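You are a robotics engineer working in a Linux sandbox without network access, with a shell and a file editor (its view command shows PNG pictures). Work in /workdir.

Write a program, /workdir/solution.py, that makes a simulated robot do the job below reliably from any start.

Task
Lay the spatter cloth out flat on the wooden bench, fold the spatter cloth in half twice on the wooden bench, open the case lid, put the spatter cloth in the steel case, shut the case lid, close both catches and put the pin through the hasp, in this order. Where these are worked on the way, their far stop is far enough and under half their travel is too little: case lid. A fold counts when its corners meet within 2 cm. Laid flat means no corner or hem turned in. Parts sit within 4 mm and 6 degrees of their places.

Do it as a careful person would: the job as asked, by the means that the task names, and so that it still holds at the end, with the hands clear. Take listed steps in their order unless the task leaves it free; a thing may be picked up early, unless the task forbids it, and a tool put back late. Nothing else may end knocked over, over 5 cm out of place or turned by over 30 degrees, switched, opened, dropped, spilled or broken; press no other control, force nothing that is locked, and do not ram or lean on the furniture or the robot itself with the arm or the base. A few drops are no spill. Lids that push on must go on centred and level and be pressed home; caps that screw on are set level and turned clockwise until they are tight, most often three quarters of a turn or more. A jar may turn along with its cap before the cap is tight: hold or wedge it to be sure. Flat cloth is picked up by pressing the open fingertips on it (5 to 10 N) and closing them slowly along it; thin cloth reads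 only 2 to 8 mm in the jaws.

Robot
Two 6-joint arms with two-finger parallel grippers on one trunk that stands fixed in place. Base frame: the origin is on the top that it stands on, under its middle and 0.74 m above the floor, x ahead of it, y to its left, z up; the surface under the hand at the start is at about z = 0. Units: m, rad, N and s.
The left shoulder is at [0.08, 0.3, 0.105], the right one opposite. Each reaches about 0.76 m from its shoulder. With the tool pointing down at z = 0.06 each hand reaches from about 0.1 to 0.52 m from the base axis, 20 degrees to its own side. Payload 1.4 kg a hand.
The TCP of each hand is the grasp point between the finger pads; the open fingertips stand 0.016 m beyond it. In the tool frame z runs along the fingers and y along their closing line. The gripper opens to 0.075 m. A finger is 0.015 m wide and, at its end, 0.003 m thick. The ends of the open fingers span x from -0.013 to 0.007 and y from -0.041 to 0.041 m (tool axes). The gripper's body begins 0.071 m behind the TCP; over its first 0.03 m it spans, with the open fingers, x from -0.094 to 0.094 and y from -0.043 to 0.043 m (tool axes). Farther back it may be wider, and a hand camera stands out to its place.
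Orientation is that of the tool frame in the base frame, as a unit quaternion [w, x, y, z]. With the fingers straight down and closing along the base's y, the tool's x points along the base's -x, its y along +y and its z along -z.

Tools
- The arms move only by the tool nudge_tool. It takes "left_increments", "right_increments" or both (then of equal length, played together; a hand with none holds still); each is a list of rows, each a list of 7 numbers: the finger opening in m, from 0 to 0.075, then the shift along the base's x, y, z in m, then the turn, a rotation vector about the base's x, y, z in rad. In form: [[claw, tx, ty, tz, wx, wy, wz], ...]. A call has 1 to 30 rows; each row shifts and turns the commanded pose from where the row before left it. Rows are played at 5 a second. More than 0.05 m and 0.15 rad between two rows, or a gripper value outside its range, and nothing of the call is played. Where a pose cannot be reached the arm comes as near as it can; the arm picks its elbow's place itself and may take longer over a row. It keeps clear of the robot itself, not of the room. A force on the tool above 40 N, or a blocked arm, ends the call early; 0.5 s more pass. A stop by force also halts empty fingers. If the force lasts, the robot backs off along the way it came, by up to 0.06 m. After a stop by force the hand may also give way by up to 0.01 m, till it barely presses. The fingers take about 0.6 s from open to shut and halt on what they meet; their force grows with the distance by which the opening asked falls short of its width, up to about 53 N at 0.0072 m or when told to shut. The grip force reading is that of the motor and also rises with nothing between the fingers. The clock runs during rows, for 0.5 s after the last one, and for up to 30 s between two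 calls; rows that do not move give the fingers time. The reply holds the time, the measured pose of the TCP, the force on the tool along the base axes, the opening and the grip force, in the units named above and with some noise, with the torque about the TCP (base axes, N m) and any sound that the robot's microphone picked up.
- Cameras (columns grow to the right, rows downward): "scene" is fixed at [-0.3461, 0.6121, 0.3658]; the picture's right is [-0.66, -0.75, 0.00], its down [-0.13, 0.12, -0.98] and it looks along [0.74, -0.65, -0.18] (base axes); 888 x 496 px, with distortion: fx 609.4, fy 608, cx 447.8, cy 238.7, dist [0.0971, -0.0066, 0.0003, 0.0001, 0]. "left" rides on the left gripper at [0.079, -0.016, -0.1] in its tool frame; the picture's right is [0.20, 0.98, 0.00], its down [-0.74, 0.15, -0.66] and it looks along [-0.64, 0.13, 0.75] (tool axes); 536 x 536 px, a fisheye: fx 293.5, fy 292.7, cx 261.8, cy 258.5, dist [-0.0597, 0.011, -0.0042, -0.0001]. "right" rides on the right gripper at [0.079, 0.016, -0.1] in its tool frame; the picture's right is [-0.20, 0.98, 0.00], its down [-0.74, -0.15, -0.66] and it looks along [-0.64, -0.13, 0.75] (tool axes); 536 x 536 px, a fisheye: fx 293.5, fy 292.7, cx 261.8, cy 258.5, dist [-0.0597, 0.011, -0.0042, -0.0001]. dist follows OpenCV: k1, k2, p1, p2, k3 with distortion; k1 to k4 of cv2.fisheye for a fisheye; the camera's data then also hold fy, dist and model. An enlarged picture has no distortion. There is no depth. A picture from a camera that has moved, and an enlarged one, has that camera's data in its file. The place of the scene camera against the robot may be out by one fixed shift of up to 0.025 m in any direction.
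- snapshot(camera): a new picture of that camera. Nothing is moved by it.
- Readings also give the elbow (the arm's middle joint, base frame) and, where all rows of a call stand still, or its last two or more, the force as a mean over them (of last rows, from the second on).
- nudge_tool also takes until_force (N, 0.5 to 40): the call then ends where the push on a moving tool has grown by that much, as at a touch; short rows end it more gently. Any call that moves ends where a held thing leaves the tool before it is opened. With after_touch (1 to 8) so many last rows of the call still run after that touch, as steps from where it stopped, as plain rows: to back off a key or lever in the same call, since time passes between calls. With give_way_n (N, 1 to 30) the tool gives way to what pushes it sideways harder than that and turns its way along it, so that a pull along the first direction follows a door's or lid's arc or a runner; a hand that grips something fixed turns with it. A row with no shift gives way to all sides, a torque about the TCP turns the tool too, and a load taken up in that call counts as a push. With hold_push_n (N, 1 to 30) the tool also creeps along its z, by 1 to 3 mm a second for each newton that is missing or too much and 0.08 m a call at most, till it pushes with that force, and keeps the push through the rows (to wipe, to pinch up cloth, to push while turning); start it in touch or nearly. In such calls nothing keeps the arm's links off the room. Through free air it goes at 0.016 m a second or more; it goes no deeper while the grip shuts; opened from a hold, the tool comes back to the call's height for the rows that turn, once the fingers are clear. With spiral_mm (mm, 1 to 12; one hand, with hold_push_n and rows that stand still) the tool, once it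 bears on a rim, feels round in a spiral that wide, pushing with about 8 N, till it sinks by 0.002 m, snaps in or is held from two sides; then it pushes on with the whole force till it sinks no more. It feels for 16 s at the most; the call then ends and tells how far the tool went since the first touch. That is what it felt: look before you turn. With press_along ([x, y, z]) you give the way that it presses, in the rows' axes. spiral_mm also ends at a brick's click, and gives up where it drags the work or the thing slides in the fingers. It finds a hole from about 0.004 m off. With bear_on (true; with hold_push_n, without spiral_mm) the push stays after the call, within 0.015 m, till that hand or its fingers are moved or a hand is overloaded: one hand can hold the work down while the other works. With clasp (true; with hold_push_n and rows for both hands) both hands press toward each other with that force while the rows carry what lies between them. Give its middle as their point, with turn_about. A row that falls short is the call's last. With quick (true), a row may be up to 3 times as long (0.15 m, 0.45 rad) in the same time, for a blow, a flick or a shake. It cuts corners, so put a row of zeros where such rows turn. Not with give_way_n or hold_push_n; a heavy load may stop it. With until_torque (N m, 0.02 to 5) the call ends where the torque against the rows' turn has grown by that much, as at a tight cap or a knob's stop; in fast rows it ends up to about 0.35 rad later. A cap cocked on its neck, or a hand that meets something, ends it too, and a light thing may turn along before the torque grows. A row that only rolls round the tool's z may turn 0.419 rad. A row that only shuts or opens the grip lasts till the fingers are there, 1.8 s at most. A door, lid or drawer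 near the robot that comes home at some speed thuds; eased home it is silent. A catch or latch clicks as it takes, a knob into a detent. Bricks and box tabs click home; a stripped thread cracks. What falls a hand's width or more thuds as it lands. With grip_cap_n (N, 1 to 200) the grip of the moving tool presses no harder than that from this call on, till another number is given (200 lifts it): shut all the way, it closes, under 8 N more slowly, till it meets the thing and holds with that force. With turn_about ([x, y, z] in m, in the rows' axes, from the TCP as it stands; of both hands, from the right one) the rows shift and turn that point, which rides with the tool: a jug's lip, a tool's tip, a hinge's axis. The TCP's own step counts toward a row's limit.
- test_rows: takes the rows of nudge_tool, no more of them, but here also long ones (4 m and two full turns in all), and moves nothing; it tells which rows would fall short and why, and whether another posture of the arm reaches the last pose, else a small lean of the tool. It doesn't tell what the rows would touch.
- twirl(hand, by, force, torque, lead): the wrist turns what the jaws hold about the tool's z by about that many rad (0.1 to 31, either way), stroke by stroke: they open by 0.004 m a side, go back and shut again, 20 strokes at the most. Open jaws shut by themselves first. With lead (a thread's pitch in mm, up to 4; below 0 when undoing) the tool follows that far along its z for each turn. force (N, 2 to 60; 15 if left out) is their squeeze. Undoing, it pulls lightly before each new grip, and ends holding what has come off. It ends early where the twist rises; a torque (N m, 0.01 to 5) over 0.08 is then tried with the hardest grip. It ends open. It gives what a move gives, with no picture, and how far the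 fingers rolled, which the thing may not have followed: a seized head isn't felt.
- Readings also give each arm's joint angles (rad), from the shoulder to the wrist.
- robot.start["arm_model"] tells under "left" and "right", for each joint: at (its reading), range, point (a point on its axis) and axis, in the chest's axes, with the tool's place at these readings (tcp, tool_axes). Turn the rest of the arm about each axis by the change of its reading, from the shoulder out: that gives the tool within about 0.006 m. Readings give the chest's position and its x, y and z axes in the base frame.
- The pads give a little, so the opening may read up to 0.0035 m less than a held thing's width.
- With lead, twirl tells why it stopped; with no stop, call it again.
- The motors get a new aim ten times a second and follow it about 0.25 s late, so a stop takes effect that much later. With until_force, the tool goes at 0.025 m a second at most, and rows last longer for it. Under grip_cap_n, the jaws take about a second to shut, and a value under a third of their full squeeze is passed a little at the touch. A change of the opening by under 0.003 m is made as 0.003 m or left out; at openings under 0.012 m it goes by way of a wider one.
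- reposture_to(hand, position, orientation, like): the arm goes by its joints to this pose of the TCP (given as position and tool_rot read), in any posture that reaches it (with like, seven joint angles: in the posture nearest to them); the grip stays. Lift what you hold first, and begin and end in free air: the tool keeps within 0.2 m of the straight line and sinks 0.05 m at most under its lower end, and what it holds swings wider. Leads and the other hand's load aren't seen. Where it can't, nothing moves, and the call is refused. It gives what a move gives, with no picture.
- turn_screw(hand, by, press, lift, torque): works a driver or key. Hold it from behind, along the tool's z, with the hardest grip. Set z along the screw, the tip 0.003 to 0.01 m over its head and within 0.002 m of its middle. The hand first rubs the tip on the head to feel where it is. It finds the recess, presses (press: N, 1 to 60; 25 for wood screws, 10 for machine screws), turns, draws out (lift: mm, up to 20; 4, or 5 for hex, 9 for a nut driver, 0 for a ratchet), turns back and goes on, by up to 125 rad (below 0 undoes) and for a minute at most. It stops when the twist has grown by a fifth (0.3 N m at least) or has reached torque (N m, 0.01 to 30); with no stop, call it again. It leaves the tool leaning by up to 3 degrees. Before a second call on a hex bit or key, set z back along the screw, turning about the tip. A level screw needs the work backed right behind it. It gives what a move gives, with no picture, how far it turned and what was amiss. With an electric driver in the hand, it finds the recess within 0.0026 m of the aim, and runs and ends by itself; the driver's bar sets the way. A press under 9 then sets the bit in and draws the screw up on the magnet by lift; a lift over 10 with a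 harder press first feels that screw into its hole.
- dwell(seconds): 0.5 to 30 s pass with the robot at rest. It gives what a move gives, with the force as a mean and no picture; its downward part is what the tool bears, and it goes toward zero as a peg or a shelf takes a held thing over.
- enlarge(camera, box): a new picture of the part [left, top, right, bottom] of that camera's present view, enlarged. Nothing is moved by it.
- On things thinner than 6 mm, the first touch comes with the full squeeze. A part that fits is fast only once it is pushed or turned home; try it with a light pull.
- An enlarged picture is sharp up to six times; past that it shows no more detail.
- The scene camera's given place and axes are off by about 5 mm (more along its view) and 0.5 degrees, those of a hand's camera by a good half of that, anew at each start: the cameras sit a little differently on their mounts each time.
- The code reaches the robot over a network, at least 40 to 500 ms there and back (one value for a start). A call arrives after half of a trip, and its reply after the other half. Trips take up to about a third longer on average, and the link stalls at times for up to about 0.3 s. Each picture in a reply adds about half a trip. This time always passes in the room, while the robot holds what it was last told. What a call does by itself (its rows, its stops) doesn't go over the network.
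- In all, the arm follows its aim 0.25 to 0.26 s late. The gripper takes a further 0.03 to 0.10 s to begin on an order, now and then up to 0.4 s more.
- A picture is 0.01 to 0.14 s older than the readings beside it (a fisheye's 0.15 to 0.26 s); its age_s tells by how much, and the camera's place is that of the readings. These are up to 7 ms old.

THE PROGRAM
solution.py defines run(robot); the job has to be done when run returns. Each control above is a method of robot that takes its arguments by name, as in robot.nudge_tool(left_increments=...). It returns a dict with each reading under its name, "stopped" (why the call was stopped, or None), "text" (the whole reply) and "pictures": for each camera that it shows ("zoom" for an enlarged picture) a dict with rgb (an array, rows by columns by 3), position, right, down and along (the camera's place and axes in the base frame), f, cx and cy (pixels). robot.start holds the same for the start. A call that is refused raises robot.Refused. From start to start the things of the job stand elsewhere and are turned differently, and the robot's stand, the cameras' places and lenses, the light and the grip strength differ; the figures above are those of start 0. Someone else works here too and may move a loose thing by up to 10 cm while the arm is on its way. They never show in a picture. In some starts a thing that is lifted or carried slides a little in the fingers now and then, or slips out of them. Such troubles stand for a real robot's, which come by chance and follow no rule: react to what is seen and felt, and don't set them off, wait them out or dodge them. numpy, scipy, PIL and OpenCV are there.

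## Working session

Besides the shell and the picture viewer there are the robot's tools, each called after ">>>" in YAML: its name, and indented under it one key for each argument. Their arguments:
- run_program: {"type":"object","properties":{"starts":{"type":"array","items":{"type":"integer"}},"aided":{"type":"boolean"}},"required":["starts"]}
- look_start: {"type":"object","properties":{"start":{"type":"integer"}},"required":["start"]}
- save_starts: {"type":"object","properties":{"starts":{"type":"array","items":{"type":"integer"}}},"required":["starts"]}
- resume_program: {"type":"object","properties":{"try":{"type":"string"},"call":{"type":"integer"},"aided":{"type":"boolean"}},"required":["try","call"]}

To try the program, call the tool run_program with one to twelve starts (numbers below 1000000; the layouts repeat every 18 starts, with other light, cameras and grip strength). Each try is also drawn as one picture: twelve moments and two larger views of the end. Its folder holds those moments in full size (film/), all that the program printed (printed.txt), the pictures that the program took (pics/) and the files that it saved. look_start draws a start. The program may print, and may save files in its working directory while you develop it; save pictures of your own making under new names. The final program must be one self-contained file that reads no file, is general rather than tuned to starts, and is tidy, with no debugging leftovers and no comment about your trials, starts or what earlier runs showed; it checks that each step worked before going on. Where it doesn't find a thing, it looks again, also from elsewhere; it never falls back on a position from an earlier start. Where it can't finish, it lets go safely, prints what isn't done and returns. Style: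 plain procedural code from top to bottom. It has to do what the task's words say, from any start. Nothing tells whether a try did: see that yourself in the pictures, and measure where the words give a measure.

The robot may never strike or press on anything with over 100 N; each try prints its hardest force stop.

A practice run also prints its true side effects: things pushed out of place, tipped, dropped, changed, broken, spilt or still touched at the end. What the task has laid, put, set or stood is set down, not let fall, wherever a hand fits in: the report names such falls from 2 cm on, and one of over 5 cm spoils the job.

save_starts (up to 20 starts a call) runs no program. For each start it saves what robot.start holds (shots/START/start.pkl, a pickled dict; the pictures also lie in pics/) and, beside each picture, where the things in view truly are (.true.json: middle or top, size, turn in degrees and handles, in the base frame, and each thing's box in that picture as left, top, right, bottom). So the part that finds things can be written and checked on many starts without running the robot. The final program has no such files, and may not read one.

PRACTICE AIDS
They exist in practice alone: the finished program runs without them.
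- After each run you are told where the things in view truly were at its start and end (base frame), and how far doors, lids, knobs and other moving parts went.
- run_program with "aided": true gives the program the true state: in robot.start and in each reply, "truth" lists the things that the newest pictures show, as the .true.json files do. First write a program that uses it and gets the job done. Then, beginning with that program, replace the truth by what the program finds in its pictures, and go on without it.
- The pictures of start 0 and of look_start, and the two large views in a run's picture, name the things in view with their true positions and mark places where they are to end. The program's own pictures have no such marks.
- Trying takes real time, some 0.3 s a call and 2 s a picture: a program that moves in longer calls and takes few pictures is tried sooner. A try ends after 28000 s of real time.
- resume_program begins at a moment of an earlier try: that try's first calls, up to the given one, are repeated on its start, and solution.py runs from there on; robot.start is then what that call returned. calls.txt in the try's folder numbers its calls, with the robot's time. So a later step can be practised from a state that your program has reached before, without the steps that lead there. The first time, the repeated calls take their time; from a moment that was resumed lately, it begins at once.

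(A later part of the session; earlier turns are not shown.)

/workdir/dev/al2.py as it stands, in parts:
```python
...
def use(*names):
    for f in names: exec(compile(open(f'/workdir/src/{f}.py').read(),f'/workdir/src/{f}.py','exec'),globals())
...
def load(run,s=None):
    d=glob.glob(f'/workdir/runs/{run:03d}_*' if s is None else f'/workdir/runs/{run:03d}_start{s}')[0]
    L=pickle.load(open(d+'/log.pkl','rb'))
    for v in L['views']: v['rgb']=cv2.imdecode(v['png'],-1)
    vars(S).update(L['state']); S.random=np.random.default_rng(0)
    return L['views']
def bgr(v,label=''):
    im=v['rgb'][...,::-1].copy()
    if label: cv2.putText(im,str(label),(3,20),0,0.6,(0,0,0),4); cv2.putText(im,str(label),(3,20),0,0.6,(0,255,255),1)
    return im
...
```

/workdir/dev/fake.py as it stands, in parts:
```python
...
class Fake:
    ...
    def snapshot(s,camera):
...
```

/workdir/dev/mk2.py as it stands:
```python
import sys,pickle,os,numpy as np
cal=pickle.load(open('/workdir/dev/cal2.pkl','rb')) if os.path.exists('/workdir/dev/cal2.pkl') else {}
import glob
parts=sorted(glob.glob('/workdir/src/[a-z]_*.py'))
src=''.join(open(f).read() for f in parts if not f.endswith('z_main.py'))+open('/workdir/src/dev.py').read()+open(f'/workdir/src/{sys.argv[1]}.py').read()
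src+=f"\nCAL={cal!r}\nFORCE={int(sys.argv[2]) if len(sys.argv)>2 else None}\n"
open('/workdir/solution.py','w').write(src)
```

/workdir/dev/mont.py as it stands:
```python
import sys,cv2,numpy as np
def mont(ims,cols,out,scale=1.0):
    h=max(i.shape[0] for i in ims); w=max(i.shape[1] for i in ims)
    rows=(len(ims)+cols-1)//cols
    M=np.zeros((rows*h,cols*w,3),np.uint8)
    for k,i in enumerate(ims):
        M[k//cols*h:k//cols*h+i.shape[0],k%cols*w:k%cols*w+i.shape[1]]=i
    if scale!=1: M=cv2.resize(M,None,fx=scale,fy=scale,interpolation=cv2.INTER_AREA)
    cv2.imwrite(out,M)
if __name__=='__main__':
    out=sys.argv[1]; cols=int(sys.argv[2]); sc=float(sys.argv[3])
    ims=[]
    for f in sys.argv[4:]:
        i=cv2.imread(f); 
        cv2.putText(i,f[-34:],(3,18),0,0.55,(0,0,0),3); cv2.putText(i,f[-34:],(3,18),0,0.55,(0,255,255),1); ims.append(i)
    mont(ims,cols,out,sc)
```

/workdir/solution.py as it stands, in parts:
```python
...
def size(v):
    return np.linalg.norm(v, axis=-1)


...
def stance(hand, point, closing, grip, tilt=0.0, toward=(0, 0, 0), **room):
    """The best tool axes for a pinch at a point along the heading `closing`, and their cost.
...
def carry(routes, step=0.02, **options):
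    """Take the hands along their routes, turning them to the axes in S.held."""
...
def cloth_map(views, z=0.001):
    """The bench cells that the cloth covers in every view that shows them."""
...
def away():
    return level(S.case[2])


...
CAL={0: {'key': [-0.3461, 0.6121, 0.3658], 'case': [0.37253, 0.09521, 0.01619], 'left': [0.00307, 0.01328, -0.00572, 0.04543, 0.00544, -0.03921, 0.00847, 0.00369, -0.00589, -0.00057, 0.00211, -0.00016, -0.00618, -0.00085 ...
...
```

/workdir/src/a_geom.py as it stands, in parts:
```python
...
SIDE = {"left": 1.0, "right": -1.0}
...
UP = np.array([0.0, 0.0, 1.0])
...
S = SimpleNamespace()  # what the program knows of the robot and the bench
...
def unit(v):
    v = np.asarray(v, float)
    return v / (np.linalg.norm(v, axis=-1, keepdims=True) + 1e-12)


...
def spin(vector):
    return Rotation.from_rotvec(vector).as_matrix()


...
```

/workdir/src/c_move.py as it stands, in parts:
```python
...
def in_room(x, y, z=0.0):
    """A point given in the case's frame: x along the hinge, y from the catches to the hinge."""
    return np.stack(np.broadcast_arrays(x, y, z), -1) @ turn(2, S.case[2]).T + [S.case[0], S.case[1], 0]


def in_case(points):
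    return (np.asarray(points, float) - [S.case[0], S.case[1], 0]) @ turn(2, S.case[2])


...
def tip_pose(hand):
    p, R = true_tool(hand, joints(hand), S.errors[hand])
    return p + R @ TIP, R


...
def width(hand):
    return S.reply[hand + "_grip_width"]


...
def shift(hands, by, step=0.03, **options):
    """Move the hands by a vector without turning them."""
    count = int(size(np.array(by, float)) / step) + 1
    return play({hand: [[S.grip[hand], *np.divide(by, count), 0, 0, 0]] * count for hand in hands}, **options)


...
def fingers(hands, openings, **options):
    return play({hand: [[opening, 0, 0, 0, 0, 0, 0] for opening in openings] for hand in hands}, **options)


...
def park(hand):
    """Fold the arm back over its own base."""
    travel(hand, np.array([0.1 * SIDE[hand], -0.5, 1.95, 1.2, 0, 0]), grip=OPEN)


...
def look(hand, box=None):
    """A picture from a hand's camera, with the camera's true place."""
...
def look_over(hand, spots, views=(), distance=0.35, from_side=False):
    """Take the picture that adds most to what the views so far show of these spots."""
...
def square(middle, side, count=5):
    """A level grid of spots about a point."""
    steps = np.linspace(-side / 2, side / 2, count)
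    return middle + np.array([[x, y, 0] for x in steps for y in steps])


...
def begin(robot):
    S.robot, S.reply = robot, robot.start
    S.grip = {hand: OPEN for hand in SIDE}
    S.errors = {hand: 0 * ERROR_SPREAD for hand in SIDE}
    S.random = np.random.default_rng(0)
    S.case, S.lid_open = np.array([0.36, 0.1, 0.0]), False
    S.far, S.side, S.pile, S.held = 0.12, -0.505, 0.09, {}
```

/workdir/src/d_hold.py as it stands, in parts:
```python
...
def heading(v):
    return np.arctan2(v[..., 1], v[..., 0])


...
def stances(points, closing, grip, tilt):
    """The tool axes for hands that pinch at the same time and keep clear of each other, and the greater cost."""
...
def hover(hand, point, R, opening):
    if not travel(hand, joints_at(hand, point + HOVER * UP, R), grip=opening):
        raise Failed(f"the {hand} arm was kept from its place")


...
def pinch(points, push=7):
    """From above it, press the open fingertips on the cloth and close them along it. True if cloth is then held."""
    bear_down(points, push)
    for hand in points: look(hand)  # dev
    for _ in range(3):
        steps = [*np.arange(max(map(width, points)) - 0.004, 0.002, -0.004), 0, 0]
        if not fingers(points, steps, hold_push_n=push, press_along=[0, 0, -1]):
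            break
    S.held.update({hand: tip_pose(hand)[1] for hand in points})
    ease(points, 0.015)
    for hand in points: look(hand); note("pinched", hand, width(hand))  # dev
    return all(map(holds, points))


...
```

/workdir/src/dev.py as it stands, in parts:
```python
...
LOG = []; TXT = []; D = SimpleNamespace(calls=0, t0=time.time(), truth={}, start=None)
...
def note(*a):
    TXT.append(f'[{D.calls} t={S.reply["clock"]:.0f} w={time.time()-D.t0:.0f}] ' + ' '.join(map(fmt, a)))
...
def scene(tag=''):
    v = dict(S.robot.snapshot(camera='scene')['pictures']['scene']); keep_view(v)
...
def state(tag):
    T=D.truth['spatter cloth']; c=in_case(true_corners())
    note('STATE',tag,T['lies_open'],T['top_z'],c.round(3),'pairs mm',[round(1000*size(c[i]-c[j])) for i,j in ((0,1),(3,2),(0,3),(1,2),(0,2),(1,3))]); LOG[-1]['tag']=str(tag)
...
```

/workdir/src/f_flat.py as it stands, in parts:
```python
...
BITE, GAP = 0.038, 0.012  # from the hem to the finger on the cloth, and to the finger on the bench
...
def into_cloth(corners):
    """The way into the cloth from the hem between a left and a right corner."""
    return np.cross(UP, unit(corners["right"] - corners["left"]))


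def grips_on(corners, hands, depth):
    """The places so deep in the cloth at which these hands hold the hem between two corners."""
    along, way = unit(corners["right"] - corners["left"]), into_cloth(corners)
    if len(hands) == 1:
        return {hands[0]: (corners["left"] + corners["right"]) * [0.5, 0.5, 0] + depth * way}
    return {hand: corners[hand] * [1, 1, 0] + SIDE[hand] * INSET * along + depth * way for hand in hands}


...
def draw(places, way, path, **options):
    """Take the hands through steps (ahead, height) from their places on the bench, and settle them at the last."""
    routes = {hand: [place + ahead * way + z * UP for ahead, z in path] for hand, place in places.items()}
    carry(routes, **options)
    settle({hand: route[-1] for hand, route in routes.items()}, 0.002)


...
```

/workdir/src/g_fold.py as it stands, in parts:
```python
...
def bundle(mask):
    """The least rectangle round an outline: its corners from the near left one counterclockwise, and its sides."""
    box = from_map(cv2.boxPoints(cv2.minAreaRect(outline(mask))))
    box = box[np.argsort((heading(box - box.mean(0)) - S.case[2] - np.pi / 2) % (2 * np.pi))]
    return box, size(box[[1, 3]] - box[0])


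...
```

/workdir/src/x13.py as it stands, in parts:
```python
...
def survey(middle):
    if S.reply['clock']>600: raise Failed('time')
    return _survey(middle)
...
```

View /workdir/dev/a.png

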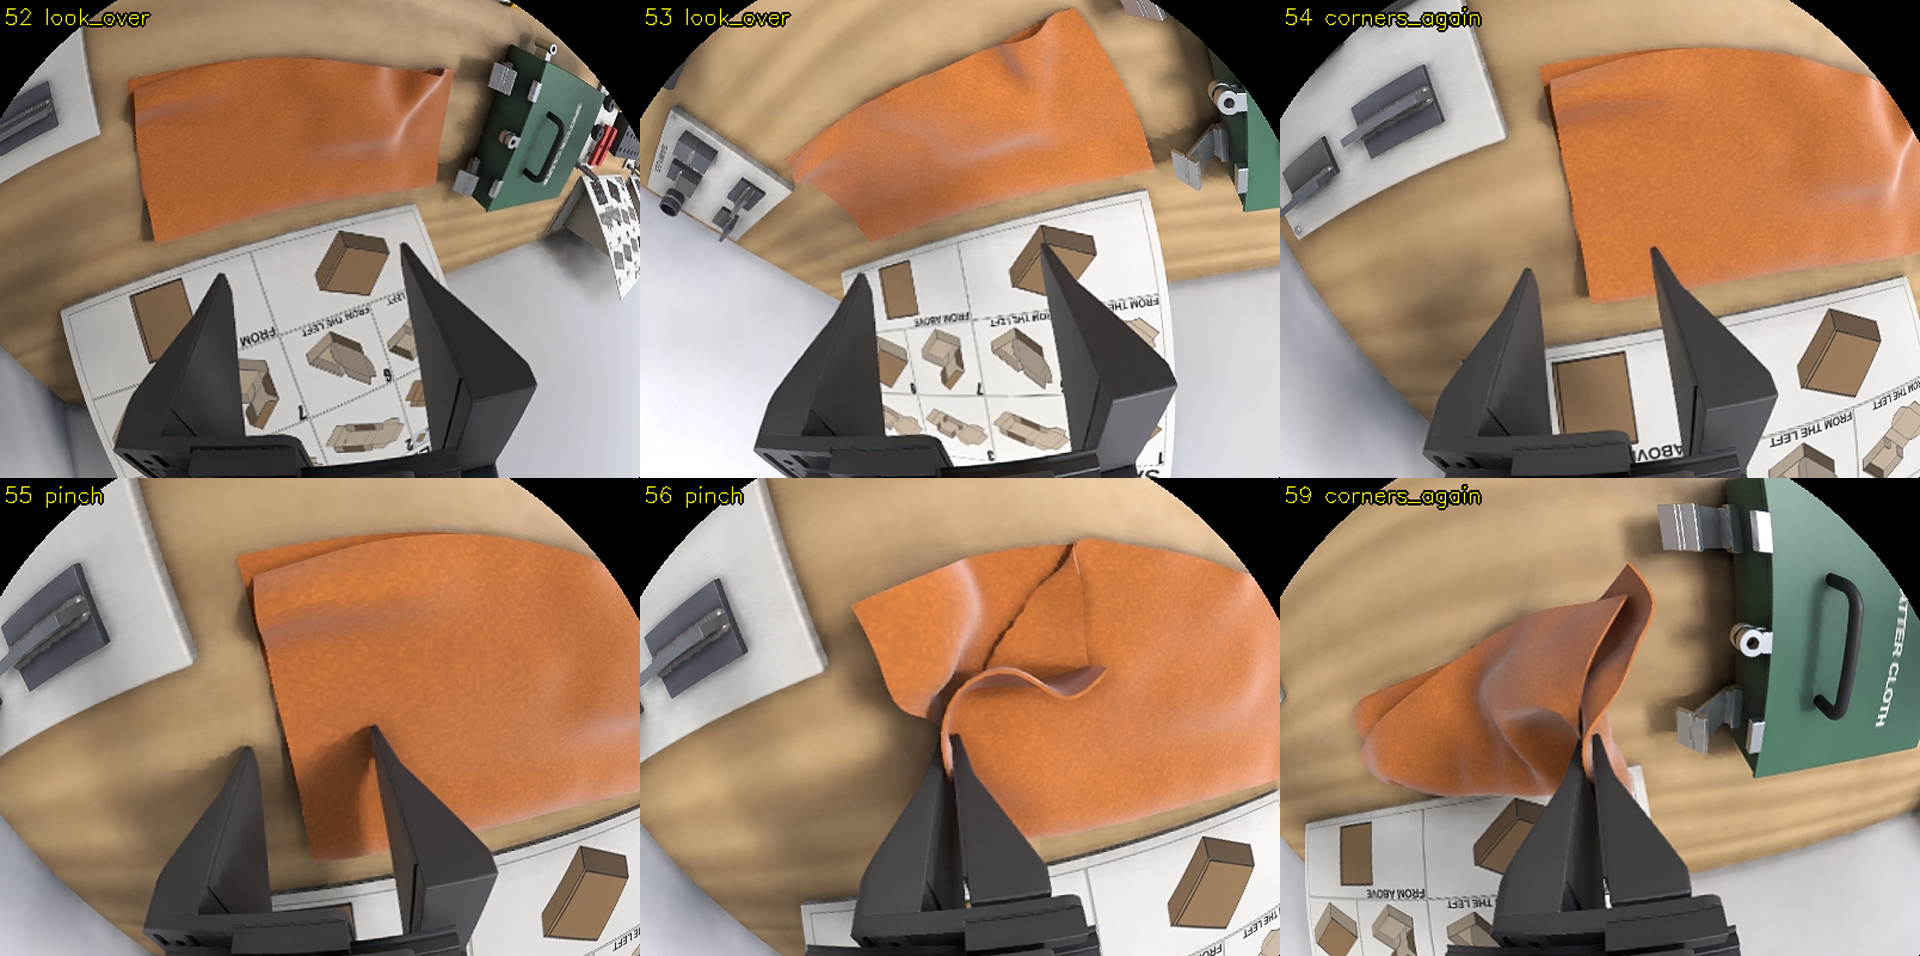

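```bash
cd /workdir
grep -n "robot.start\|\.start\[" src/[a-h]_*.py; sed -n 205,212p runs/021_start2/calls.txt | cut -c1-150
python3 - <<'E'
import re
s=open('/workdir/src/d_hold.py').read()
s=s.replace("""        steps = [*np.arange(max(map(width, points)) - 0.004, 0.002, -0.004), 0, 0]
""","""        steps = [*np.arange(0.004, max(map(width, points)) - 0.003, 0.004)[::-1], 0, 0]
""")
open('/workdir/src/d_hold.py','w').write(s)
s=open('/workdir/src/dev.py').read()
s+='''def dev_resume(robot,s):
    begin(robot); c=CAL[s]; D.start=s; S.case=np.array(c['case']); S.errors={h:np.array(c[h]) for h in SIDE}
    robot.start=dict(robot.start,pictures={h:robot.snapshot(camera=h)['pictures'][h] for h in SIDE})
    S.grip={h:(width(h) if width(h)>.01 else 0) for h in SIDE}
def peek(tag,middle):
    park('left'); views,mask=survey(middle); state(tag); box,sides=bundle(mask); note('bundle',sides,mask.sum()/9e4,in_case(box).round(3)); return mask,box,sides
'''
open('/workdir/src/dev.py','w').write(s)
E
cat > src/x14.py <<'E'
def flip(box,from_open=.075,pitch=0,z=.028,opening=.075,out=.048,tilt=.03):
    n=unit(box[2]-box[1]); mid=box[1]+n*from_open
    C={'left':mid-n*.075,'right':mid+n*.075}; way=into_cloth(C)
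    point=grips_on(C,['right'],(BITE-GAP)/2)
    axes,cost=stances(point,heading(way),BITE+GAP,tilt); note('cost',cost)
    hover('right',point['right'],axes['right'],BITE+GAP)
    if not pinch(point): return
    E=(box[0]+n*from_open)*[1,1,0]; R0=S.held['right']; k=np.cross(UP,way)
    for path,a in (([(.235,.055),(.195,.09),(.15,.105)],.3*pitch),([(.10,.085),(.07,.056)],.9*pitch),([(out,z)],pitch)):
        S.held['right']=spin(a*k)@R0; draw({'right':E},-way,path,step=.012); look('right'); scene()
    fingers(['right'],[.012,opening/2,opening,opening]); look('right')
    shift(['right'],-.05*tip_pose('right')[1][:,2]+.02*UP,.015)
def main(robot):
    dev_resume(robot,2)
    box=in_room(*np.array([[-0.063,-0.183,0.001],[-0.069,-0.492,0.001],[0.088,-0.496,0.001],[0.098,-0.184,0.001]]).T)
    flip(box,**ARGS)
    for _ in range(2): look_over('right',square(in_room(.015,-.26),0.2),LOG[-1:] if _ else (),.25)
    state('fold2'); print(TXT[-1])
ARGS=dict()
E
python3 dev/mk2.py x14; cat dev/fake.py | head -60; cat /tmp/g.py
```

```text
src/c_move.py:233:    lens = S.robot.start["pictures"][hand]
src/c_move.py:309:    S.robot, S.reply = robot, robot.start
src/h_case.py:116:    view = dict(S.robot.start["pictures"][hand])
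205 351.9 s snapshot
206 354.1 s nudge_tool
207 354.2 s snapshot
208 357.3 s nudge_tool
209 357.4 s snapshot
210 361.6 s nudge_tool
211 361.8 s snapshot
212 363.2 s nudge_tool
# kinematic stand-in, to catch plain mistakes before a real run
exec(open('/workdir/dev/al2.py').read())
class Fake:
    class Refused(Exception): pass
    def __init__(s,n):
        s.start=startpkl(n); s.q={h:read_joints(s.start,h) for h in SIDE}; s.g={h:.075 for h in SIDE}; s.t=0; s.C=np.array(CS[n%18]); s.path=[]
        s.truth=[dict(name='spatter cloth',own_corners=[[*(s.C+k),.001] for k in eval(os.environ.get('CORNERS','((-.12,-.2),(.05,-.25),(.0,-.39),(-.12,-.47))'))],lies_open=.9,top_z=.002)]; s.truth+=[dict(name='case lid',now=0),dict(name='locking pin',centre=[0,0,0],yaw=0)]; s.start['truth']=s.truth; s.pin=(np.array([.133,.05,.0075]),level(np.array(1.0))); s.w={h:.002 for h in SIDE}
    def rep(s):
        r=dict(clock=s.t,stopped=None,text='')
        for h in SIDE:
            q=s.q[h]; k=-SIDE[h]; r[h+'_joint angles']=[k*q[0],q[1],0,q[2],q[3],k*q[4]+np.pi/2,k*q[5]]; r[h+'_force']=[0,0,0]; r[h+'_moment']=[0,0,0]; r[h+'_grip_width']=max(s.g[h],0.012 if D.start in (0,10,12,13) else 0.002); r[h+'_grip_force']=0
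        return r
    def nudge_tool(s,**kw):
        for h in SIDE:
            rows=kw.get(h+'_increments',[]); p,R=forward(h,s.q[h]); assert len(rows)<=30
            for r in rows:
                assert size(np.array(r[1:4]))<=(.15 if kw.get('quick') else .05) and size(np.array(r[4:]))<=.15 and 0<=r[0]<=.075,r
                p=p+r[1:4]; R=spin(r[4:])@R; q=inverse(h,p,R)
                if joint_room(q)<0: print('LIMIT',h,q,p)
                if not np.isnan(q).any(): s.q[h]=q
                pt,Rt=true_tool(h,s.q[h],S.errors[h])
                if r[0]==0 and s.g[h]>0: s.att=(h,(s.pin[0]-pt)@Rt,s.pin[1]@Rt) if size(pt-s.pin[0])<.025 else None
                if r[0]==0 and getattr(s,'att',None) and s.att[0]==h: s.pin=(pt+Rt@s.att[1],Rt@s.att[2])
                s.g[h]=r[0]; s.path.append((h,q))
        s.t+=0.8+0.2*max(len(kw.get(h+'_increments',[])) for h in SIDE)
        return s.rep()
    def dwell(s,seconds): s.t+=seconds; return s.rep()
    def enlarge(s,camera,box): return dict(pictures={'zoom':s.snapshot(camera)['pictures'][camera]})
    def snapshot(s,camera):
        v=dict(s.start['pictures'][camera])
        if camera=='scene': return dict(pictures={camera:v})
        v['eye'],v['axes']=true_camera(camera,s.q[camera],S.errors[camera] if D.start is not None else np.zeros(17))
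        uv=np.stack(np.meshgrid(np.arange(536),np.arange(536)),-1); im=np.zeros((536,536,3),np.uint8)+np.uint8([190,150,100])
        pr=forward('right',s.q['right'])[0]; pl=forward('left',s.q['left'])[0]; C=np.r_[s.C,0]
        if pr[2]>.45: polys=[pr+np.array([[0,0,0],[.08,0,-.27],[.01,.02,-.39]]),pr+np.array([[0,0,0],[-.03,.07,-.27],[.01,.02,-.39]])]
        elif s.g['left']==0 and s.g['right']>0 and pl[2]<.1: polys=[np.array([pl*[1,1,0],pl*[1,1,0]+[0,-.38,0],pl*[1,1,0]+[-.2,-.19,0]])]; s.stage=1
        elif getattr(s,'stage',0): polys=[np.array([[x,C[1]+y,0] for x,y in ((.28,-.192),(.28,-.492),(.41,-.492),(.41,-.192))])]
        else: polys=[C+np.array([[x,y,0] for x,y in ((.05,-.38),(-.02,-.2),(-.15,-.26),(-.1,-.44))])]
        for P in polys: cv2.fillPoly(im,[(project(v,through([*P,P[0]],20))*16).astype(np.int32)],[200,110,55],shift=4)
        for z in np.linspace(0,.054,14): im[(abs(on_plane(v,uv,z)[...,:2]-s.C)<.112).all(-1)]=[50,100,70]
        hd,w=s.pin; n=np.cross(UP,w)
        for a,b,r,col in ((0,.041,.003,[150,150,155]),(-.009,.009,.0075,[220,160,30])): cv2.fillPoly(im,[(project(v,[hd+a*w+r*n,hd+b*w+r*n,hd+b*w-r*n,hd+a*w-r*n])*16).astype(np.int32)],col,shift=4)
        v['rgb']=cv2.GaussianBlur(im,(0,0),0.7)
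        return dict(pictures={camera:v},truth=s.truth)
if __name__=='__main__':
    exec(compile(open('/workdir/solution.py').read(),'/workdir/solution.py','exec')); os.chdir('/tmp'); fingertip_pixels=lambda v:[]
    for n in sys.argv[1:]:
        TXT.clear(); f=Fake(int(n)); t=time.time(); run(f); print(n,'sim',round(f.t),'cpu',round(time.time()-t),[l for l in TXT if '    ' not in l[:32] and 'view' not in l][-6:])
exec(open('/workdir/dev/fake.py').read().split("if __name__")[0])
exec(compile(open('/workdir/solution.py').read(),'/workdir/solution.py','exec')); os.chdir('/tmp')
n=int(sys.argv[1]); f=Fake(n); robot=Proxy(f); dev_begin(robot)
for h in SIDE: park(h)
t=time.time()
try: exec(open(sys.argv[2]).read())
except Exception: traceback.print_exc()
print(n,'sim',round(f.t),'cpu',round(time.time()-t))
import re
for l in TXT:
    if '    ' not in l[:32] and not re.search('view|span|pinched|corner_near|bottom',l): print(re.sub(r'^\[[^]]*\]','',l)[:150])
```

```bash
cd /workdir; python3 dev/mk2.py x14 2; cat > /tmp/t1.py <<'E'
box=in_room(*np.array([[-0.063,-0.183,0.001],[-0.069,-0.492,0.001],[0.088,-0.496,0.001],[0.098,-0.184,0.001]]).T)
for p in (0,.6):
    flip(box,pitch=p); park('right')
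flip(box[[3,0,1,2]][::1][[0,1,2,3]] if 0 else box[[2,3,0,1]],pitch=.8)
E
python3 /tmp/g.py 2 /tmp/t1.py; python3 dev/mk2.py x14
```

```text
LIMIT right [0.7235 0.6473 1.2282 1.5564 0.4011 0.851 ] [ 0.3335 -0.1044  0.0777]
LIMIT right [0.7331 0.661  1.1558 1.6189 0.3984 0.8609] [ 0.3332 -0.0994  0.0903]
LIMIT right [0.7424 0.6794 1.0755 1.6845 0.3956 0.8706] [ 0.3329 -0.0944  0.103 ]
LIMIT right [0.6906 0.6279 1.0663 1.6065 0.382  0.8415] [ 0.3565 -0.0959  0.1152]
LIMIT right [-0.6132  0.6201  1.4491  1.5382 -0.5862 -0.2885] [ 0.3368 -0.395   0.0783]
LIMIT right [-0.6278  0.6284  1.3913  1.5963 -0.5796 -0.3041] [ 0.3368 -0.402   0.0895]
2 sim 92 cpu 16
 cost 0.001384
 carry right room 0.2796 clear 0.03216 jump 0.03911 z [0.05,0.05,-1.0] y [0.07,1.0,0.05]
 carry right room 0.2796 clear 0.06625 jump 0.03016 z [0.04,0.05,-1.0] y [0.07,1.0,0.06]
 carry right room 0.4412 clear 0.04703 jump 0.01945 z [0.03,0.05,-1.0] y [0.07,1.0,0.06]
 cost 0.001384
 carry right room 0.2417 clear 0.03216 jump 0.04517 z [0.06,-0.12,-0.99] y [0.07,0.99,-0.12]
 carry right room 0.1501 clear 0.05884 jump 0.0467 z [0.05,-0.41,-0.91] y [0.08,0.91,-0.41]
 carry right room 0.1501 clear 0.02049 jump 0.02627 z [0.06,-0.47,-0.88] y [0.08,0.88,-0.46]
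 cost 34.89
 carry right room 0.151 clear 0.003895 jump 0.0753 z [-0.1,0.26,-0.96] y [0.46,0.87,0.19]
 carry right room 0.1472 clear 0.01845 jump 0.06592 z [-0.06,0.62,-0.78] y [0.45,0.72,0.53]
 carry right room 0.1492 clear 0.01725 jump 0.02717 z [0.01,0.67,-0.74] y [0.45,0.66,0.6]
```

>>> resume_program:
  try: "021_start2"
  call: 208
  aided: true

```text
start 2: the program ran to its end; ended at 404 s after 30 calls; force stops 0; side effects: none; picture: runs/022_start2/film.png
truly, at the start (base frame, m): spatter cloth middle [0.256, -0.228, 0.018], its own corners [[0.28, -0.148, 0.001], [0.352, -0.274, 0.001], [0.302, -0.223, 0.034], [0.147, -0.174, 0.001]], 28% lying open; wooden bench top [0.245, 0.2, 0.0], turned 90.0 degrees; case lid middle [0.32, 0.088, 0.054], turned to -0.0 degrees (shut 0.0, open 102.0); steel case top [0.32, 0.095, 0.004], turned 0.0 degrees; locking pin middle [0.157, -0.052, 0.008], turned -169.0 degrees; bracket rib middle [0.385, 0.34, 0.041], turned -90.0 degrees; box leaflet middle [0.539, -0.31, 0.133], turned -90.0 degrees; clamp nut middle [0.295, 0.332, 0.022], turned -90.0 degrees; clamp strap middle [0.325, 0.39, 0.025], turned -90.0 degrees; clamp strap middle [0.325, 0.446, 0.025], turned -90.0 degrees; clamp nut middle [0.22, 0.332, 0.022], turned -90.0 degrees; heel pin middle [0.21, 0.39, 0.025], turned -90.0 degrees; steel case middle [0.306, 0.083, 0.025], turned 0.0 degrees; tee weld sample middle [0.245, -0.465, 0.022], turned -90.0 degrees; heel pin middle [0.21, 0.446, 0.025], turned -90.0 degrees; far case catch middle [0.39, -0.053, 0.03], turned to 50.0 degrees (shut 0.0, open 50.0)
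truly, at the end (base frame, m): spatter cloth middle [0.335, -0.174, 0.006], its own corners [[0.269, -0.109, 0.004], [0.266, -0.107, 0.001], [0.274, -0.106, 0.006], [0.27, -0.09, 0.003]], 27% lying open; wooden bench top [0.245, 0.2, 0.0], turned 90.0 degrees; case lid middle [0.32, 0.088, 0.054], turned to -0.0 degrees (shut 0.0, open 102.0); steel case top [0.32, 0.095, 0.004], turned 0.0 degrees; locking pin middle [0.156, -0.053, 0.008], turned -169.0 degrees; near case catch middle [0.25, -0.053, 0.03], turned to 50.0 degrees (shut 0.0, open 50.0); clamp nut middle [0.295, 0.332, 0.022], turned -90.0 degrees; clamp nut middle [0.22, 0.332, 0.022], turned -90.0 degrees; far case catch middle [0.39, -0.053, 0.03], turned to 50.0 degrees (shut 0.0, open 50.0); heel pin middle [0.21, 0.39, 0.025], turned -90.0 degrees; stop pin middle [0.15, 0.334, 0.035], turned -90.0 degrees; clamp strap middle [0.325, 0.39, 0.025], turned -90.0 degrees; stop pin middle [0.15, 0.39, 0.035], turned -90.0 degrees; bracket rib middle [0.385, 0.34, 0.041], turned -90.0 degrees; heel pin middle [0.21, 0.446, 0.025], turned -90.0 degrees; clamp strap middle [0.325, 0.446, 0.025], turned -90.0 degrees
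truly, parts that move: case lid turns from 0 (shut) to 102 (open) degrees: -0 at the start, -0 to -0 on the way, -0 at the end; far case catch turns from 0 (shut) to 50 (open) degrees: 50 at the start, 50 to 50 on the way, 50 at the end; near case catch turns from 0 (shut) to 50 (open) degrees: 50 at the start, 50 to 50 on the way, 50 at the end
[30 t=404 w=805] STATE fold2 0.27 0.033 [[-0.051,-0.204,0.004],[-0.054,-0.202,0.001],[-0.046,-0.201,0.006],[-0.05,-0.185,0.003]] pairs mm [5.0,17.0,19.0,9.0,6.0,18.0]
```

```bash
cd /workdir; cat > dev/v23.py <<'E'
exec(open('/workdir/dev/al2.py').read()); use('b_calib','c_move','d_hold','e_see')
# v23 RUN START cols first last : all views in order
V=load(int(sys.argv[1]),int(sys.argv[2])); cols=int(sys.argv[3]); W=1900//cols; ims=[]
for i,v in list(enumerate(V))[int(sys.argv[4]):int(sys.argv[5])]:
    if 'hand' not in v and not os.environ.get('SCENE'): continue
    im=bgr(v); im=im[0:400,60:460] if 'hand' in v else im[130:430,380:680]
    im=cv2.resize(im,(W,W),interpolation=cv2.INTER_CUBIC); cv2.putText(im,f"{i} {v.get('hand','')[:1]} {v['where'][-1][:8]} {1000*v.get('grip',0):.1f}",(3,20),0,.6,(0,255,255),2); ims.append(im)
ims+=[np.zeros((W,W,3),np.uint8)]*(-len(ims)%cols)
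mont(ims,cols,'/workdir/dev/a.png',1.0)
E
SCENE=1 python3 dev/v23.py 22 2 5 0 20; cut -c1-210 runs/022_start2/log.txt | grep -v "carry right"
```

```text
[2 t=357 w=677] cost 0.001384
[3 t=362 w=681]     flip/hover/travel r 15 tip [0.0082,-0.48,0.0621] F [-0.1,0.4,0.8] w 0.05 0 
[4 t=363 w=684]     flip/pinch/bear_down r 3 tip [0.0068,-0.4818,0.0137] F [-0.3,0.1,0.7] w 0.05 0 
[5 t=364 w=685]     flip/pinch/bear_down/settle r 1 tip [0.007,-0.4818,0.0088] F [0.5,0.4,0.6] w 0.05 0.1 
[6 t=365 w=687]     flip/pinch/bear_down/shift r 1 tip [0.007,-0.4807,0.0019] F [1.1,-1.6,8.7] w 0.05 0 
[7 t=367 w=693]     flip/pinch/bear_down r 5 tip [0.0066,-0.4817,0.0019] F [0.9,-1.0,8.2] w 0.05 0 
[8 t=367 w=695]   view 0 right main/flip/pinch [[-0.061,-0.195,0.005],[-0.062,-0.198,0.001],[-0.072,-0.483,0.001],[-0.063,-0.479,0.003]] 0.5 0.02
[9 t=372 w=711]     flip/pinch/fingers r 13 tip [-0.0005,-0.4788,0.0059] F [-0.7,-0.8,7.7] w 0.0021 60 
[10 t=373 w=714]     flip/pinch/ease/shift r 1 tip [-0.0004,-0.4784,0.016] F [1.0,-0.7,-1.7] w 0.0021 60.1 
[11 t=373 w=716]   view 1 right main/flip/pinch [[-0.052,-0.204,0.008],[-0.056,-0.203,0.001],[-0.061,-0.497,0.001],[-0.063,-0.491,0.002]] 0.46 0.035
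[11 t=373 w=716] pinched right 0.0021
[12 t=377 w=729]     flip/draw/carry r 15 tip [0.012,-0.338,0.1072] F [-0.1,-0.1,-1.0] w 0.0021 59.8 
[13 t=378 w=732]     flip/draw/settle r 1 tip [0.0095,-0.3345,0.1072] F [1.4,-0.9,0.4] w 0.0021 59.7 
[14 t=378 w=735]     flip/draw/settle r 1 tip [0.0079,-0.3348,0.1039] F [1.7,0.6,-0.3] w 0.0021 60.2 
[15 t=378 w=737]   view 2 right run/main/flip [[-0.052,-0.205,0.008],[-0.056,-0.203,0.001],[-0.049,-0.369,0.106],[-0.059,-0.343,0.077]] 0.3 0.133
[16 t=378 w=740]   view 3 None run/main/flip [[-0.052,-0.205,0.008],[-0.056,-0.203,0.001],[-0.051,-0.365,0.104],[-0.059,-0.342,0.078]] 0.3 0.133
[17 t=382 w=749]     flip/draw/carry r 9 tip [0.0112,-0.2551,0.0617] F [-0.9,-0.2,0.2] w 0.0021 59.8 
[18 t=382 w=752]     flip/draw/settle r 1 tip [0.0107,-0.2546,0.0563] F [-0.3,-0.5,0.1] w 0.0021 60 
[19 t=382 w=754]   view 4 right run/main/flip [[-0.052,-0.204,0.008],[-0.056,-0.202,0.001],[-0.053,-0.256,0.05],[-0.054,-0.22,0.042]] 0.26 0.086
[20 t=382 w=756]   view 5 None run/main/flip [[-0.052,-0.204,0.008],[-0.056,-0.202,0.001],[-0.053,-0.256,0.048],[-0.055,-0.222,0.041]] 0.26 0.086
[21 t=385 w=761]     flip/draw/carry r 4 tip [0.0102,-0.234,0.0278] F [-1.4,-1.3,0.4] w 0.0021 60 
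[22 t=385 w=763]   view 6 right run/main/flip [[-0.053,-0.204,0.008],[-0.056,-0.202,0.001],[-0.042,-0.217,0.037],[-0.047,-0.189,0.022]] 0.25 0.057
[23 t=385 w=765]   view 7 None run/main/flip [[-0.053,-0.204,0.008],[-0.056,-0.202,0.001],[-0.042,-0.217,0.037],[-0.047,-0.189,0.022]] 0.25 0.057
[24 t=392 w=786]     flip/fingers r 4 tip [0.0094,-0.2335,0.0265] F [0.0,-0.1,0.3] w 0.075 0.1 
[25 t=392 w=788]   view 8 right run/main/flip [[-0.053,-0.204,0.004],[-0.056,-0.202,0.001],[-0.048,-0.201,0.006],[-0.051,-0.185,0.003]] 0.27 0.033
[26 t=394 w=790]     flip/shift r 5 tip [0.0087,-0.2337,0.0877] F [-0.8,-0.5,-1.4] w 0.075 0.1 
[27 t=399 w=797]     look_over/travel r 22 tip [-0.015,-0.2209,0.1393] F [0.2,-0.2,0.6] w 0.075 0 
[28 t=399 w=799]   view 9 right run/main/look_over [[-0.053,-0.204,0.004],[-0.056,-0.202,0.001],[-0.048,-0.201,0.006],[-0.051,-0.185,0.003]] 0.27 0.033
[29 t=404 w=803]     look_over/travel r 15 tip [-0.0228,-0.2362,0.1545] F [0.2,1.0,-0.7] w 0.075 0 
[30 t=404 w=805]   view 10 right run/main/look_over [[-0.053,-0.204,0.004],[-0.056,-0.202,0.001],[-0.048,-0.201,0.006],[-0.051,-0.185,0.003]] 0.27 0.033
[30 t=404 w=805] STATE fold2 0.27 0.033 [[-0.051,-0.204,0.004],[-0.054,-0.202,0.001],[-0.046,-0.201,0.006],[-0.05,-0.185,0.003]] pairs mm [5.0,17.0,19.0,9.0,6.0,18.0]
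```

View /workdir/dev/a.png

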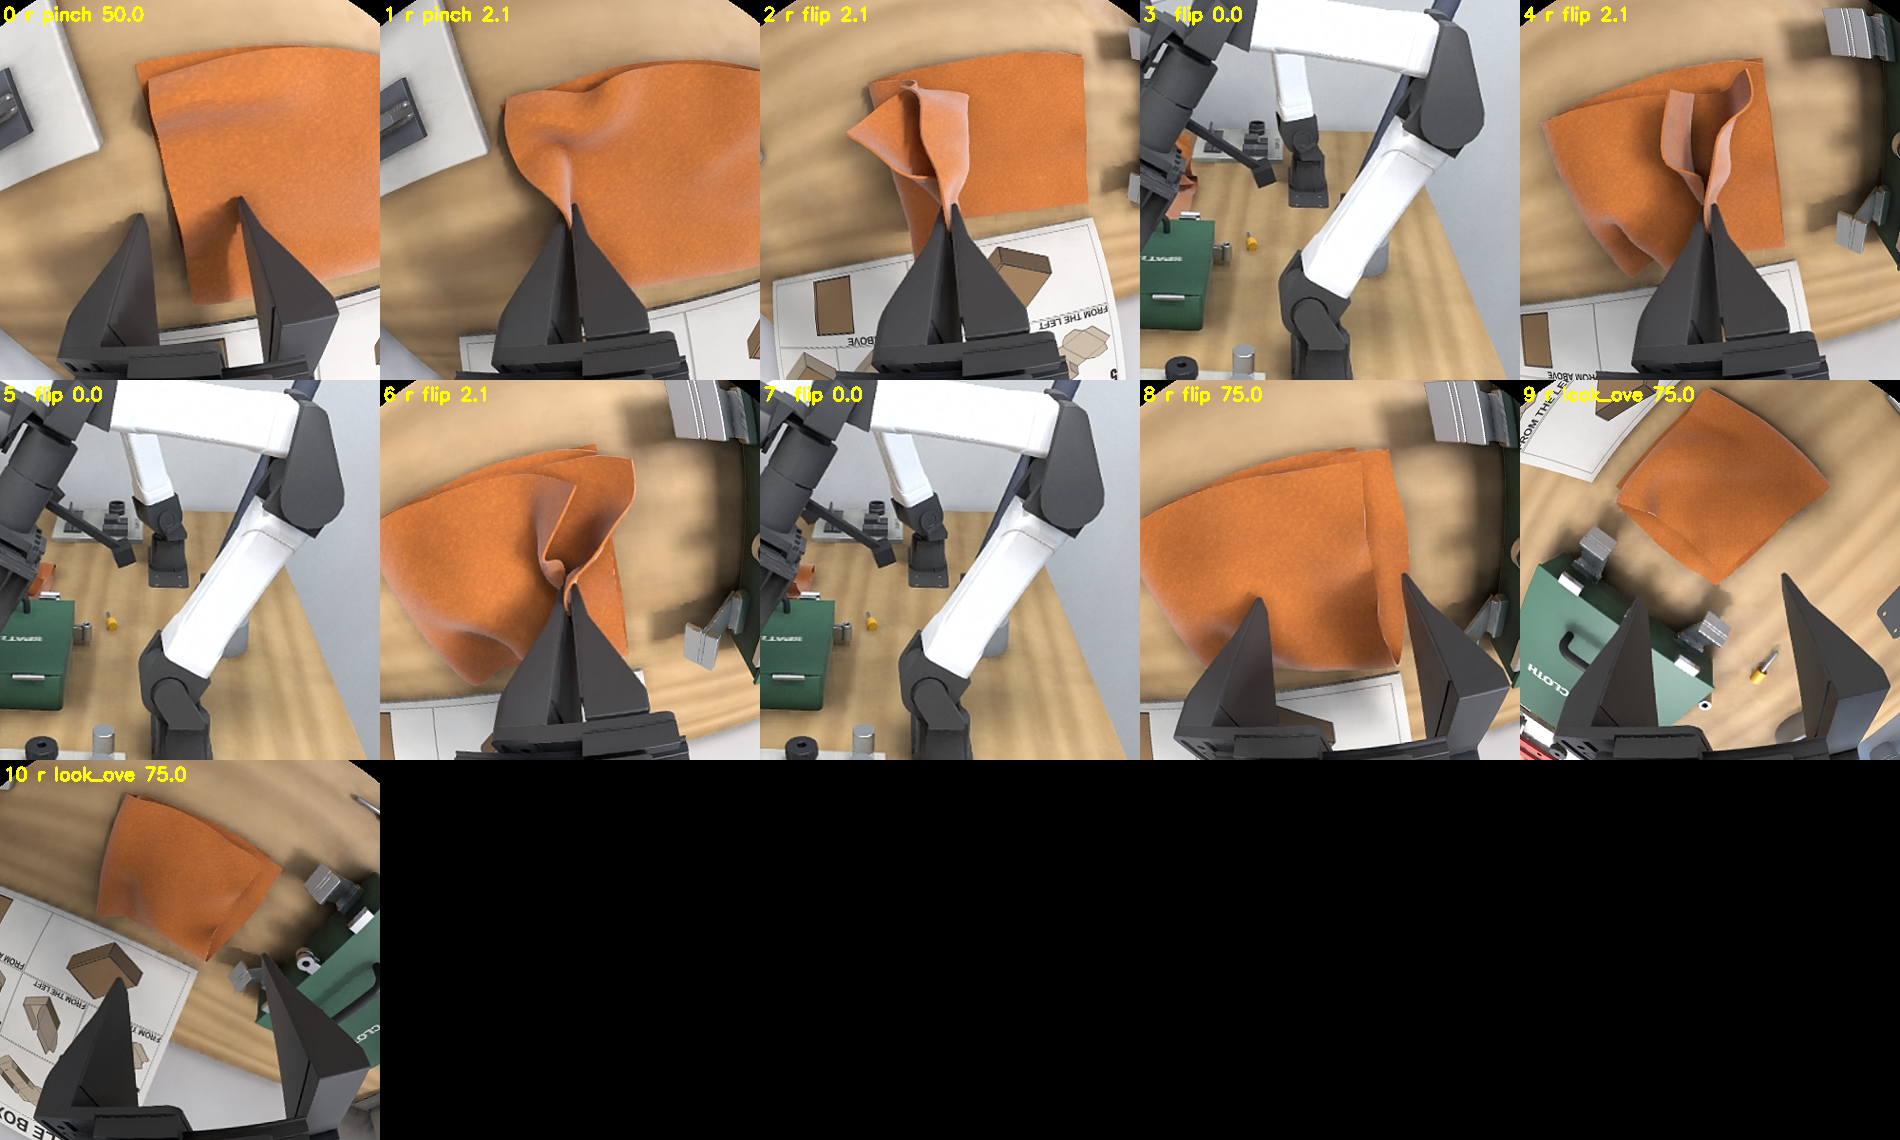

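```bash
cd /workdir
python3 - <<'E'
s=open('/workdir/src/x14.py').read()
i=s.index('def main')
s=s[:i].replace("look('right'); scene()","look('right')").replace("tilt=.03):","tilt=.03,bite=.038,gap=.012):\n    global BITE,GAP\n    BITE,GAP=bite,gap")+'''
def mock(kind,box,bite=.038,gap=.012,tilt=.08,push=7):
    mid=box.mean(0)*[1,1,0]
    if kind=='near': edge=(box[0]+box[1])/2; way=unit(mid-edge*[1,1,0])
    if kind=='crease': edge=(box[1]+box[2])/2; way=unit(mid-edge*[1,1,0])
    if kind=='far': edge=(box[3]+box[2])/2; way=unit(mid-edge*[1,1,0])
    if kind=='corner': edge=box[0]; way=unit(mid-edge*[1,1,0])
    if kind=='mid': edge=mid; way=away()
    point=edge*[1,1,0]+way*(bite-gap)/2
    R,cost=stance('right',point,heading(way),bite+gap,tilt); note('cost',cost)
    hover('right',point,R,bite+gap)
    if not pinch({'right':point+.003*UP},push): return
    to=in_room(0,-.37); length=2*size(mid-edge*[1,1,0]); drop=length-bite
    carry({'right':[tip_pose('right')[0]*[1,1,0]+.2*UP]}); scene(); look('right')
    if kind=='mid':
        draw({'right':to},way,[(0,.15),(0,.08)]); look('right'); draw({'right':to},way,[(0,.03)],step=.012)
    else:
        far=to+way*length/2
        draw({'right':far},-way,[(0,drop+.06),(0,drop+.012)]); look('right')
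        draw({'right':far},-way,[(.008,drop-.012),(.05,drop-.035),(drop-.035,.055),(drop-.012,.028)],step=.012)
    look('right'); fingers(['right'],[.016,.04,.075,.075]); look('right'); shift(['right'],.06*UP)
    look_over('right',square(to,0.2),(),.25); state('mock'); print(TXT[-1])
def main(robot):
    dev_resume(robot,2)
    box=in_room(*np.array([[-0.063,-0.183,0.001],[-0.069,-0.492,0.001],[0.088,-0.496,0.001],[0.098,-0.184,0.001]]).T)
    flip(box,**ARGS); V=[]
    for _ in range(2): V.append(look_over('right',square(in_room(.015,-.26),0.2),V,.25))
    state('fold2'); print(TXT[-1])
    box,sides=bundle(cloth_map(V)); note('box',in_case(box))
    mock(box=box,**MOCK)
ARGS=dict(out=.056,pitch=.5)
MOCK=dict(kind='near')
'''
open('/workdir/src/x14.py','w').write(s)
E
cat > dev/setv.sh <<'E'
#!/bin/sh
# setv.sh xN 'line1' 'line2' ... : append overriding lines and build
f=$1; shift; python3 /workdir/dev/mk2.py $f; for l in "$@"; do echo "$l" >> /workdir/solution.py; done
E
chmod +x dev/setv.sh; python3 dev/mk2.py x14 2; cat > /tmp/t1.py <<'E'
box=in_room(*np.array([[-0.055,-0.19,0.001],[-0.055,-0.35,0.001],[0.095,-0.35,0.001],[0.095,-0.19,0.001]]).T)
for k in ('near','crease','corner','mid','far'):
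    note(k); mock(k,box); park('right')
E
python3 /tmp/g.py 2 /tmp/t1.py | grep -v "^ carry" | cut -c1-100 | head -40; dev/setv.sh x14
```

```text
[24 t=35 w=7] STATE mock 0.9 0.002 [[-0.12,-0.2,0.001],[0.05,-0.25,0.001],[-0.0,-0.39,0.001],[-0.12,
[47 t=69 w=13] STATE mock 0.9 0.002 [[-0.12,-0.2,0.001],[0.05,-0.25,0.001],[-0.0,-0.39,0.001],[-0.12
[70 t=111 w=20] STATE mock 0.9 0.002 [[-0.12,-0.2,0.001],[0.05,-0.25,0.001],[-0.0,-0.39,0.001],[-0.1
[93 t=144 w=26] STATE mock 0.9 0.002 [[-0.12,-0.2,0.001],[0.05,-0.25,0.001],[-0.0,-0.39,0.001],[-0.1
[116 t=180 w=32] STATE mock 0.9 0.002 [[-0.12,-0.2,0.001],[0.05,-0.25,0.001],[-0.0,-0.39,0.001],[-0.
2 sim 184 cpu 32
 near
 cost 0.01959
 STATE mock 0.9 0.002 [[-0.12,-0.2,0.001],[0.05,-0.25,0.001],[-0.0,-0.39,0.001],[-0.12,-0.47,0.001]]
 crease
 cost 0.001204
 STATE mock 0.9 0.002 [[-0.12,-0.2,0.001],[0.05,-0.25,0.001],[-0.0,-0.39,0.001],[-0.12,-0.47,0.001]]
 corner
 cost 1.063
 STATE mock 0.9 0.002 [[-0.12,-0.2,0.001],[0.05,-0.25,0.001],[-0.0,-0.39,0.001],[-0.12,-0.47,0.001]]
 mid
 cost 0.02763
 STATE mock 0.9 0.002 [[-0.12,-0.2,0.001],[0.05,-0.25,0.001],[-0.0,-0.39,0.001],[-0.12,-0.47,0.001]]
 far
 cost 0.8384
 STATE mock 0.9 0.002 [[-0.12,-0.2,0.001],[0.05,-0.25,0.001],[-0.0,-0.39,0.001],[-0.12,-0.47,0.001]]
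```

>>> resume_program:
  try: "021_start2"
  call: 208
  aided: true

```text
start 2: the program ran to its end; ended at 448 s after 56 calls; force stops 0; side effects: none; picture: runs/023_start2/film.png
truly, at the start (base frame, m): spatter cloth middle [0.256, -0.228, 0.018], its own corners [[0.28, -0.148, 0.001], [0.352, -0.274, 0.001], [0.302, -0.223, 0.034], [0.147, -0.174, 0.001]], 28% lying open; wooden bench top [0.245, 0.2, 0.0], turned 90.0 degrees; case lid middle [0.32, 0.088, 0.054], turned to -0.0 degrees (shut 0.0, open 102.0); steel case top [0.32, 0.095, 0.004], turned 0.0 degrees; locking pin middle [0.157, -0.052, 0.008], turned -169.0 degrees; bracket rib middle [0.385, 0.34, 0.041], turned -90.0 degrees; box leaflet middle [0.539, -0.31, 0.133], turned -90.0 degrees; clamp nut middle [0.295, 0.332, 0.022], turned -90.0 degrees; clamp strap middle [0.325, 0.39, 0.025], turned -90.0 degrees; clamp strap middle [0.325, 0.446, 0.025], turned -90.0 degrees; clamp nut middle [0.22, 0.332, 0.022], turned -90.0 degrees; heel pin middle [0.21, 0.39, 0.025], turned -90.0 degrees; steel case middle [0.306, 0.083, 0.025], turned 0.0 degrees; tee weld sample middle [0.245, -0.465, 0.022], turned -90.0 degrees; heel pin middle [0.21, 0.446, 0.025], turned -90.0 degrees; far case catch middle [0.39, -0.053, 0.03], turned to 50.0 degrees (shut 0.0, open 50.0)
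truly, at the end (base frame, m): spatter cloth middle [0.336, -0.279, 0.011], its own corners [[0.26, -0.201, 0.015], [0.309, -0.262, 0.003], [0.265, -0.226, 0.012], [0.268, -0.197, 0.022]], 25% lying open; wooden bench top [0.245, 0.2, 0.0], turned 90.0 degrees; case lid middle [0.32, 0.088, 0.054], turned to -0.0 degrees (shut 0.0, open 102.0); steel case top [0.32, 0.095, 0.004], turned 0.0 degrees; locking pin middle [0.156, -0.053, 0.008], turned -169.0 degrees; clamp nut middle [0.295, 0.332, 0.022], turned -90.0 degrees; clamp nut middle [0.22, 0.332, 0.022], turned -90.0 degrees; heel pin middle [0.21, 0.39, 0.025], turned -90.0 degrees; stop pin middle [0.15, 0.334, 0.035], turned -90.0 degrees; clamp strap middle [0.325, 0.39, 0.025], turned -90.0 degrees; stop pin middle [0.15, 0.39, 0.035], turned -90.0 degrees; bracket rib middle [0.385, 0.34, 0.041], turned -90.0 degrees; near case catch middle [0.25, -0.053, 0.03], turned to 50.0 degrees (shut 0.0, open 50.0); heel pin middle [0.21, 0.446, 0.025], turned -90.0 degrees; clamp strap middle [0.325, 0.446, 0.025], turned -90.0 degrees; stop pin middle [0.15, 0.446, 0.035], turned -90.0 degrees
truly, parts that move: case lid turns from 0 (shut) to 102 (open) degrees: -0 at the start, -0 to -0 on the way, -0 at the end; far case catch turns from 0 (shut) to 50 (open) degrees: 50 at the start, 50 to 50 on the way, 50 at the end; near case catch turns from 0 (shut) to 50 (open) degrees: 50 at the start, 50 to 50 on the way, 50 at the end
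[30 t=409 w=171] STATE fold2 0.27 0.031 [[-0.05,-0.201,0.003],[-0.052,-0.201,0.001],[-0.055,-0.217,0.009],[-0.054,-0.196,0.008]] pairs mm [3.0,21.0,8.0,18.0,18.0,9.0]
[56 t=447 w=317] STATE mock 0.25 0.041 [[-0.06,-0.296,0.015],[-0.011,-0.357,0.003],[-0.055,-0.321,0.012],[-0.052,-0.292,0.022]] pairs mm [79.0,31.0,11.0,58.0,26.0,79.0]
```

```bash
cd /workdir; python3 dev/v23.py 23 2 5 0 20; grep "pinched\|cost" runs/023_start2/log.txt
```

```text
[2 t=357 w=8] cost 0.001384
[11 t=377 w=61] pinched right 0.0021
[30 t=409 w=171] cost 0.01753
[40 t=425 w=213] pinched right 0.0032
```

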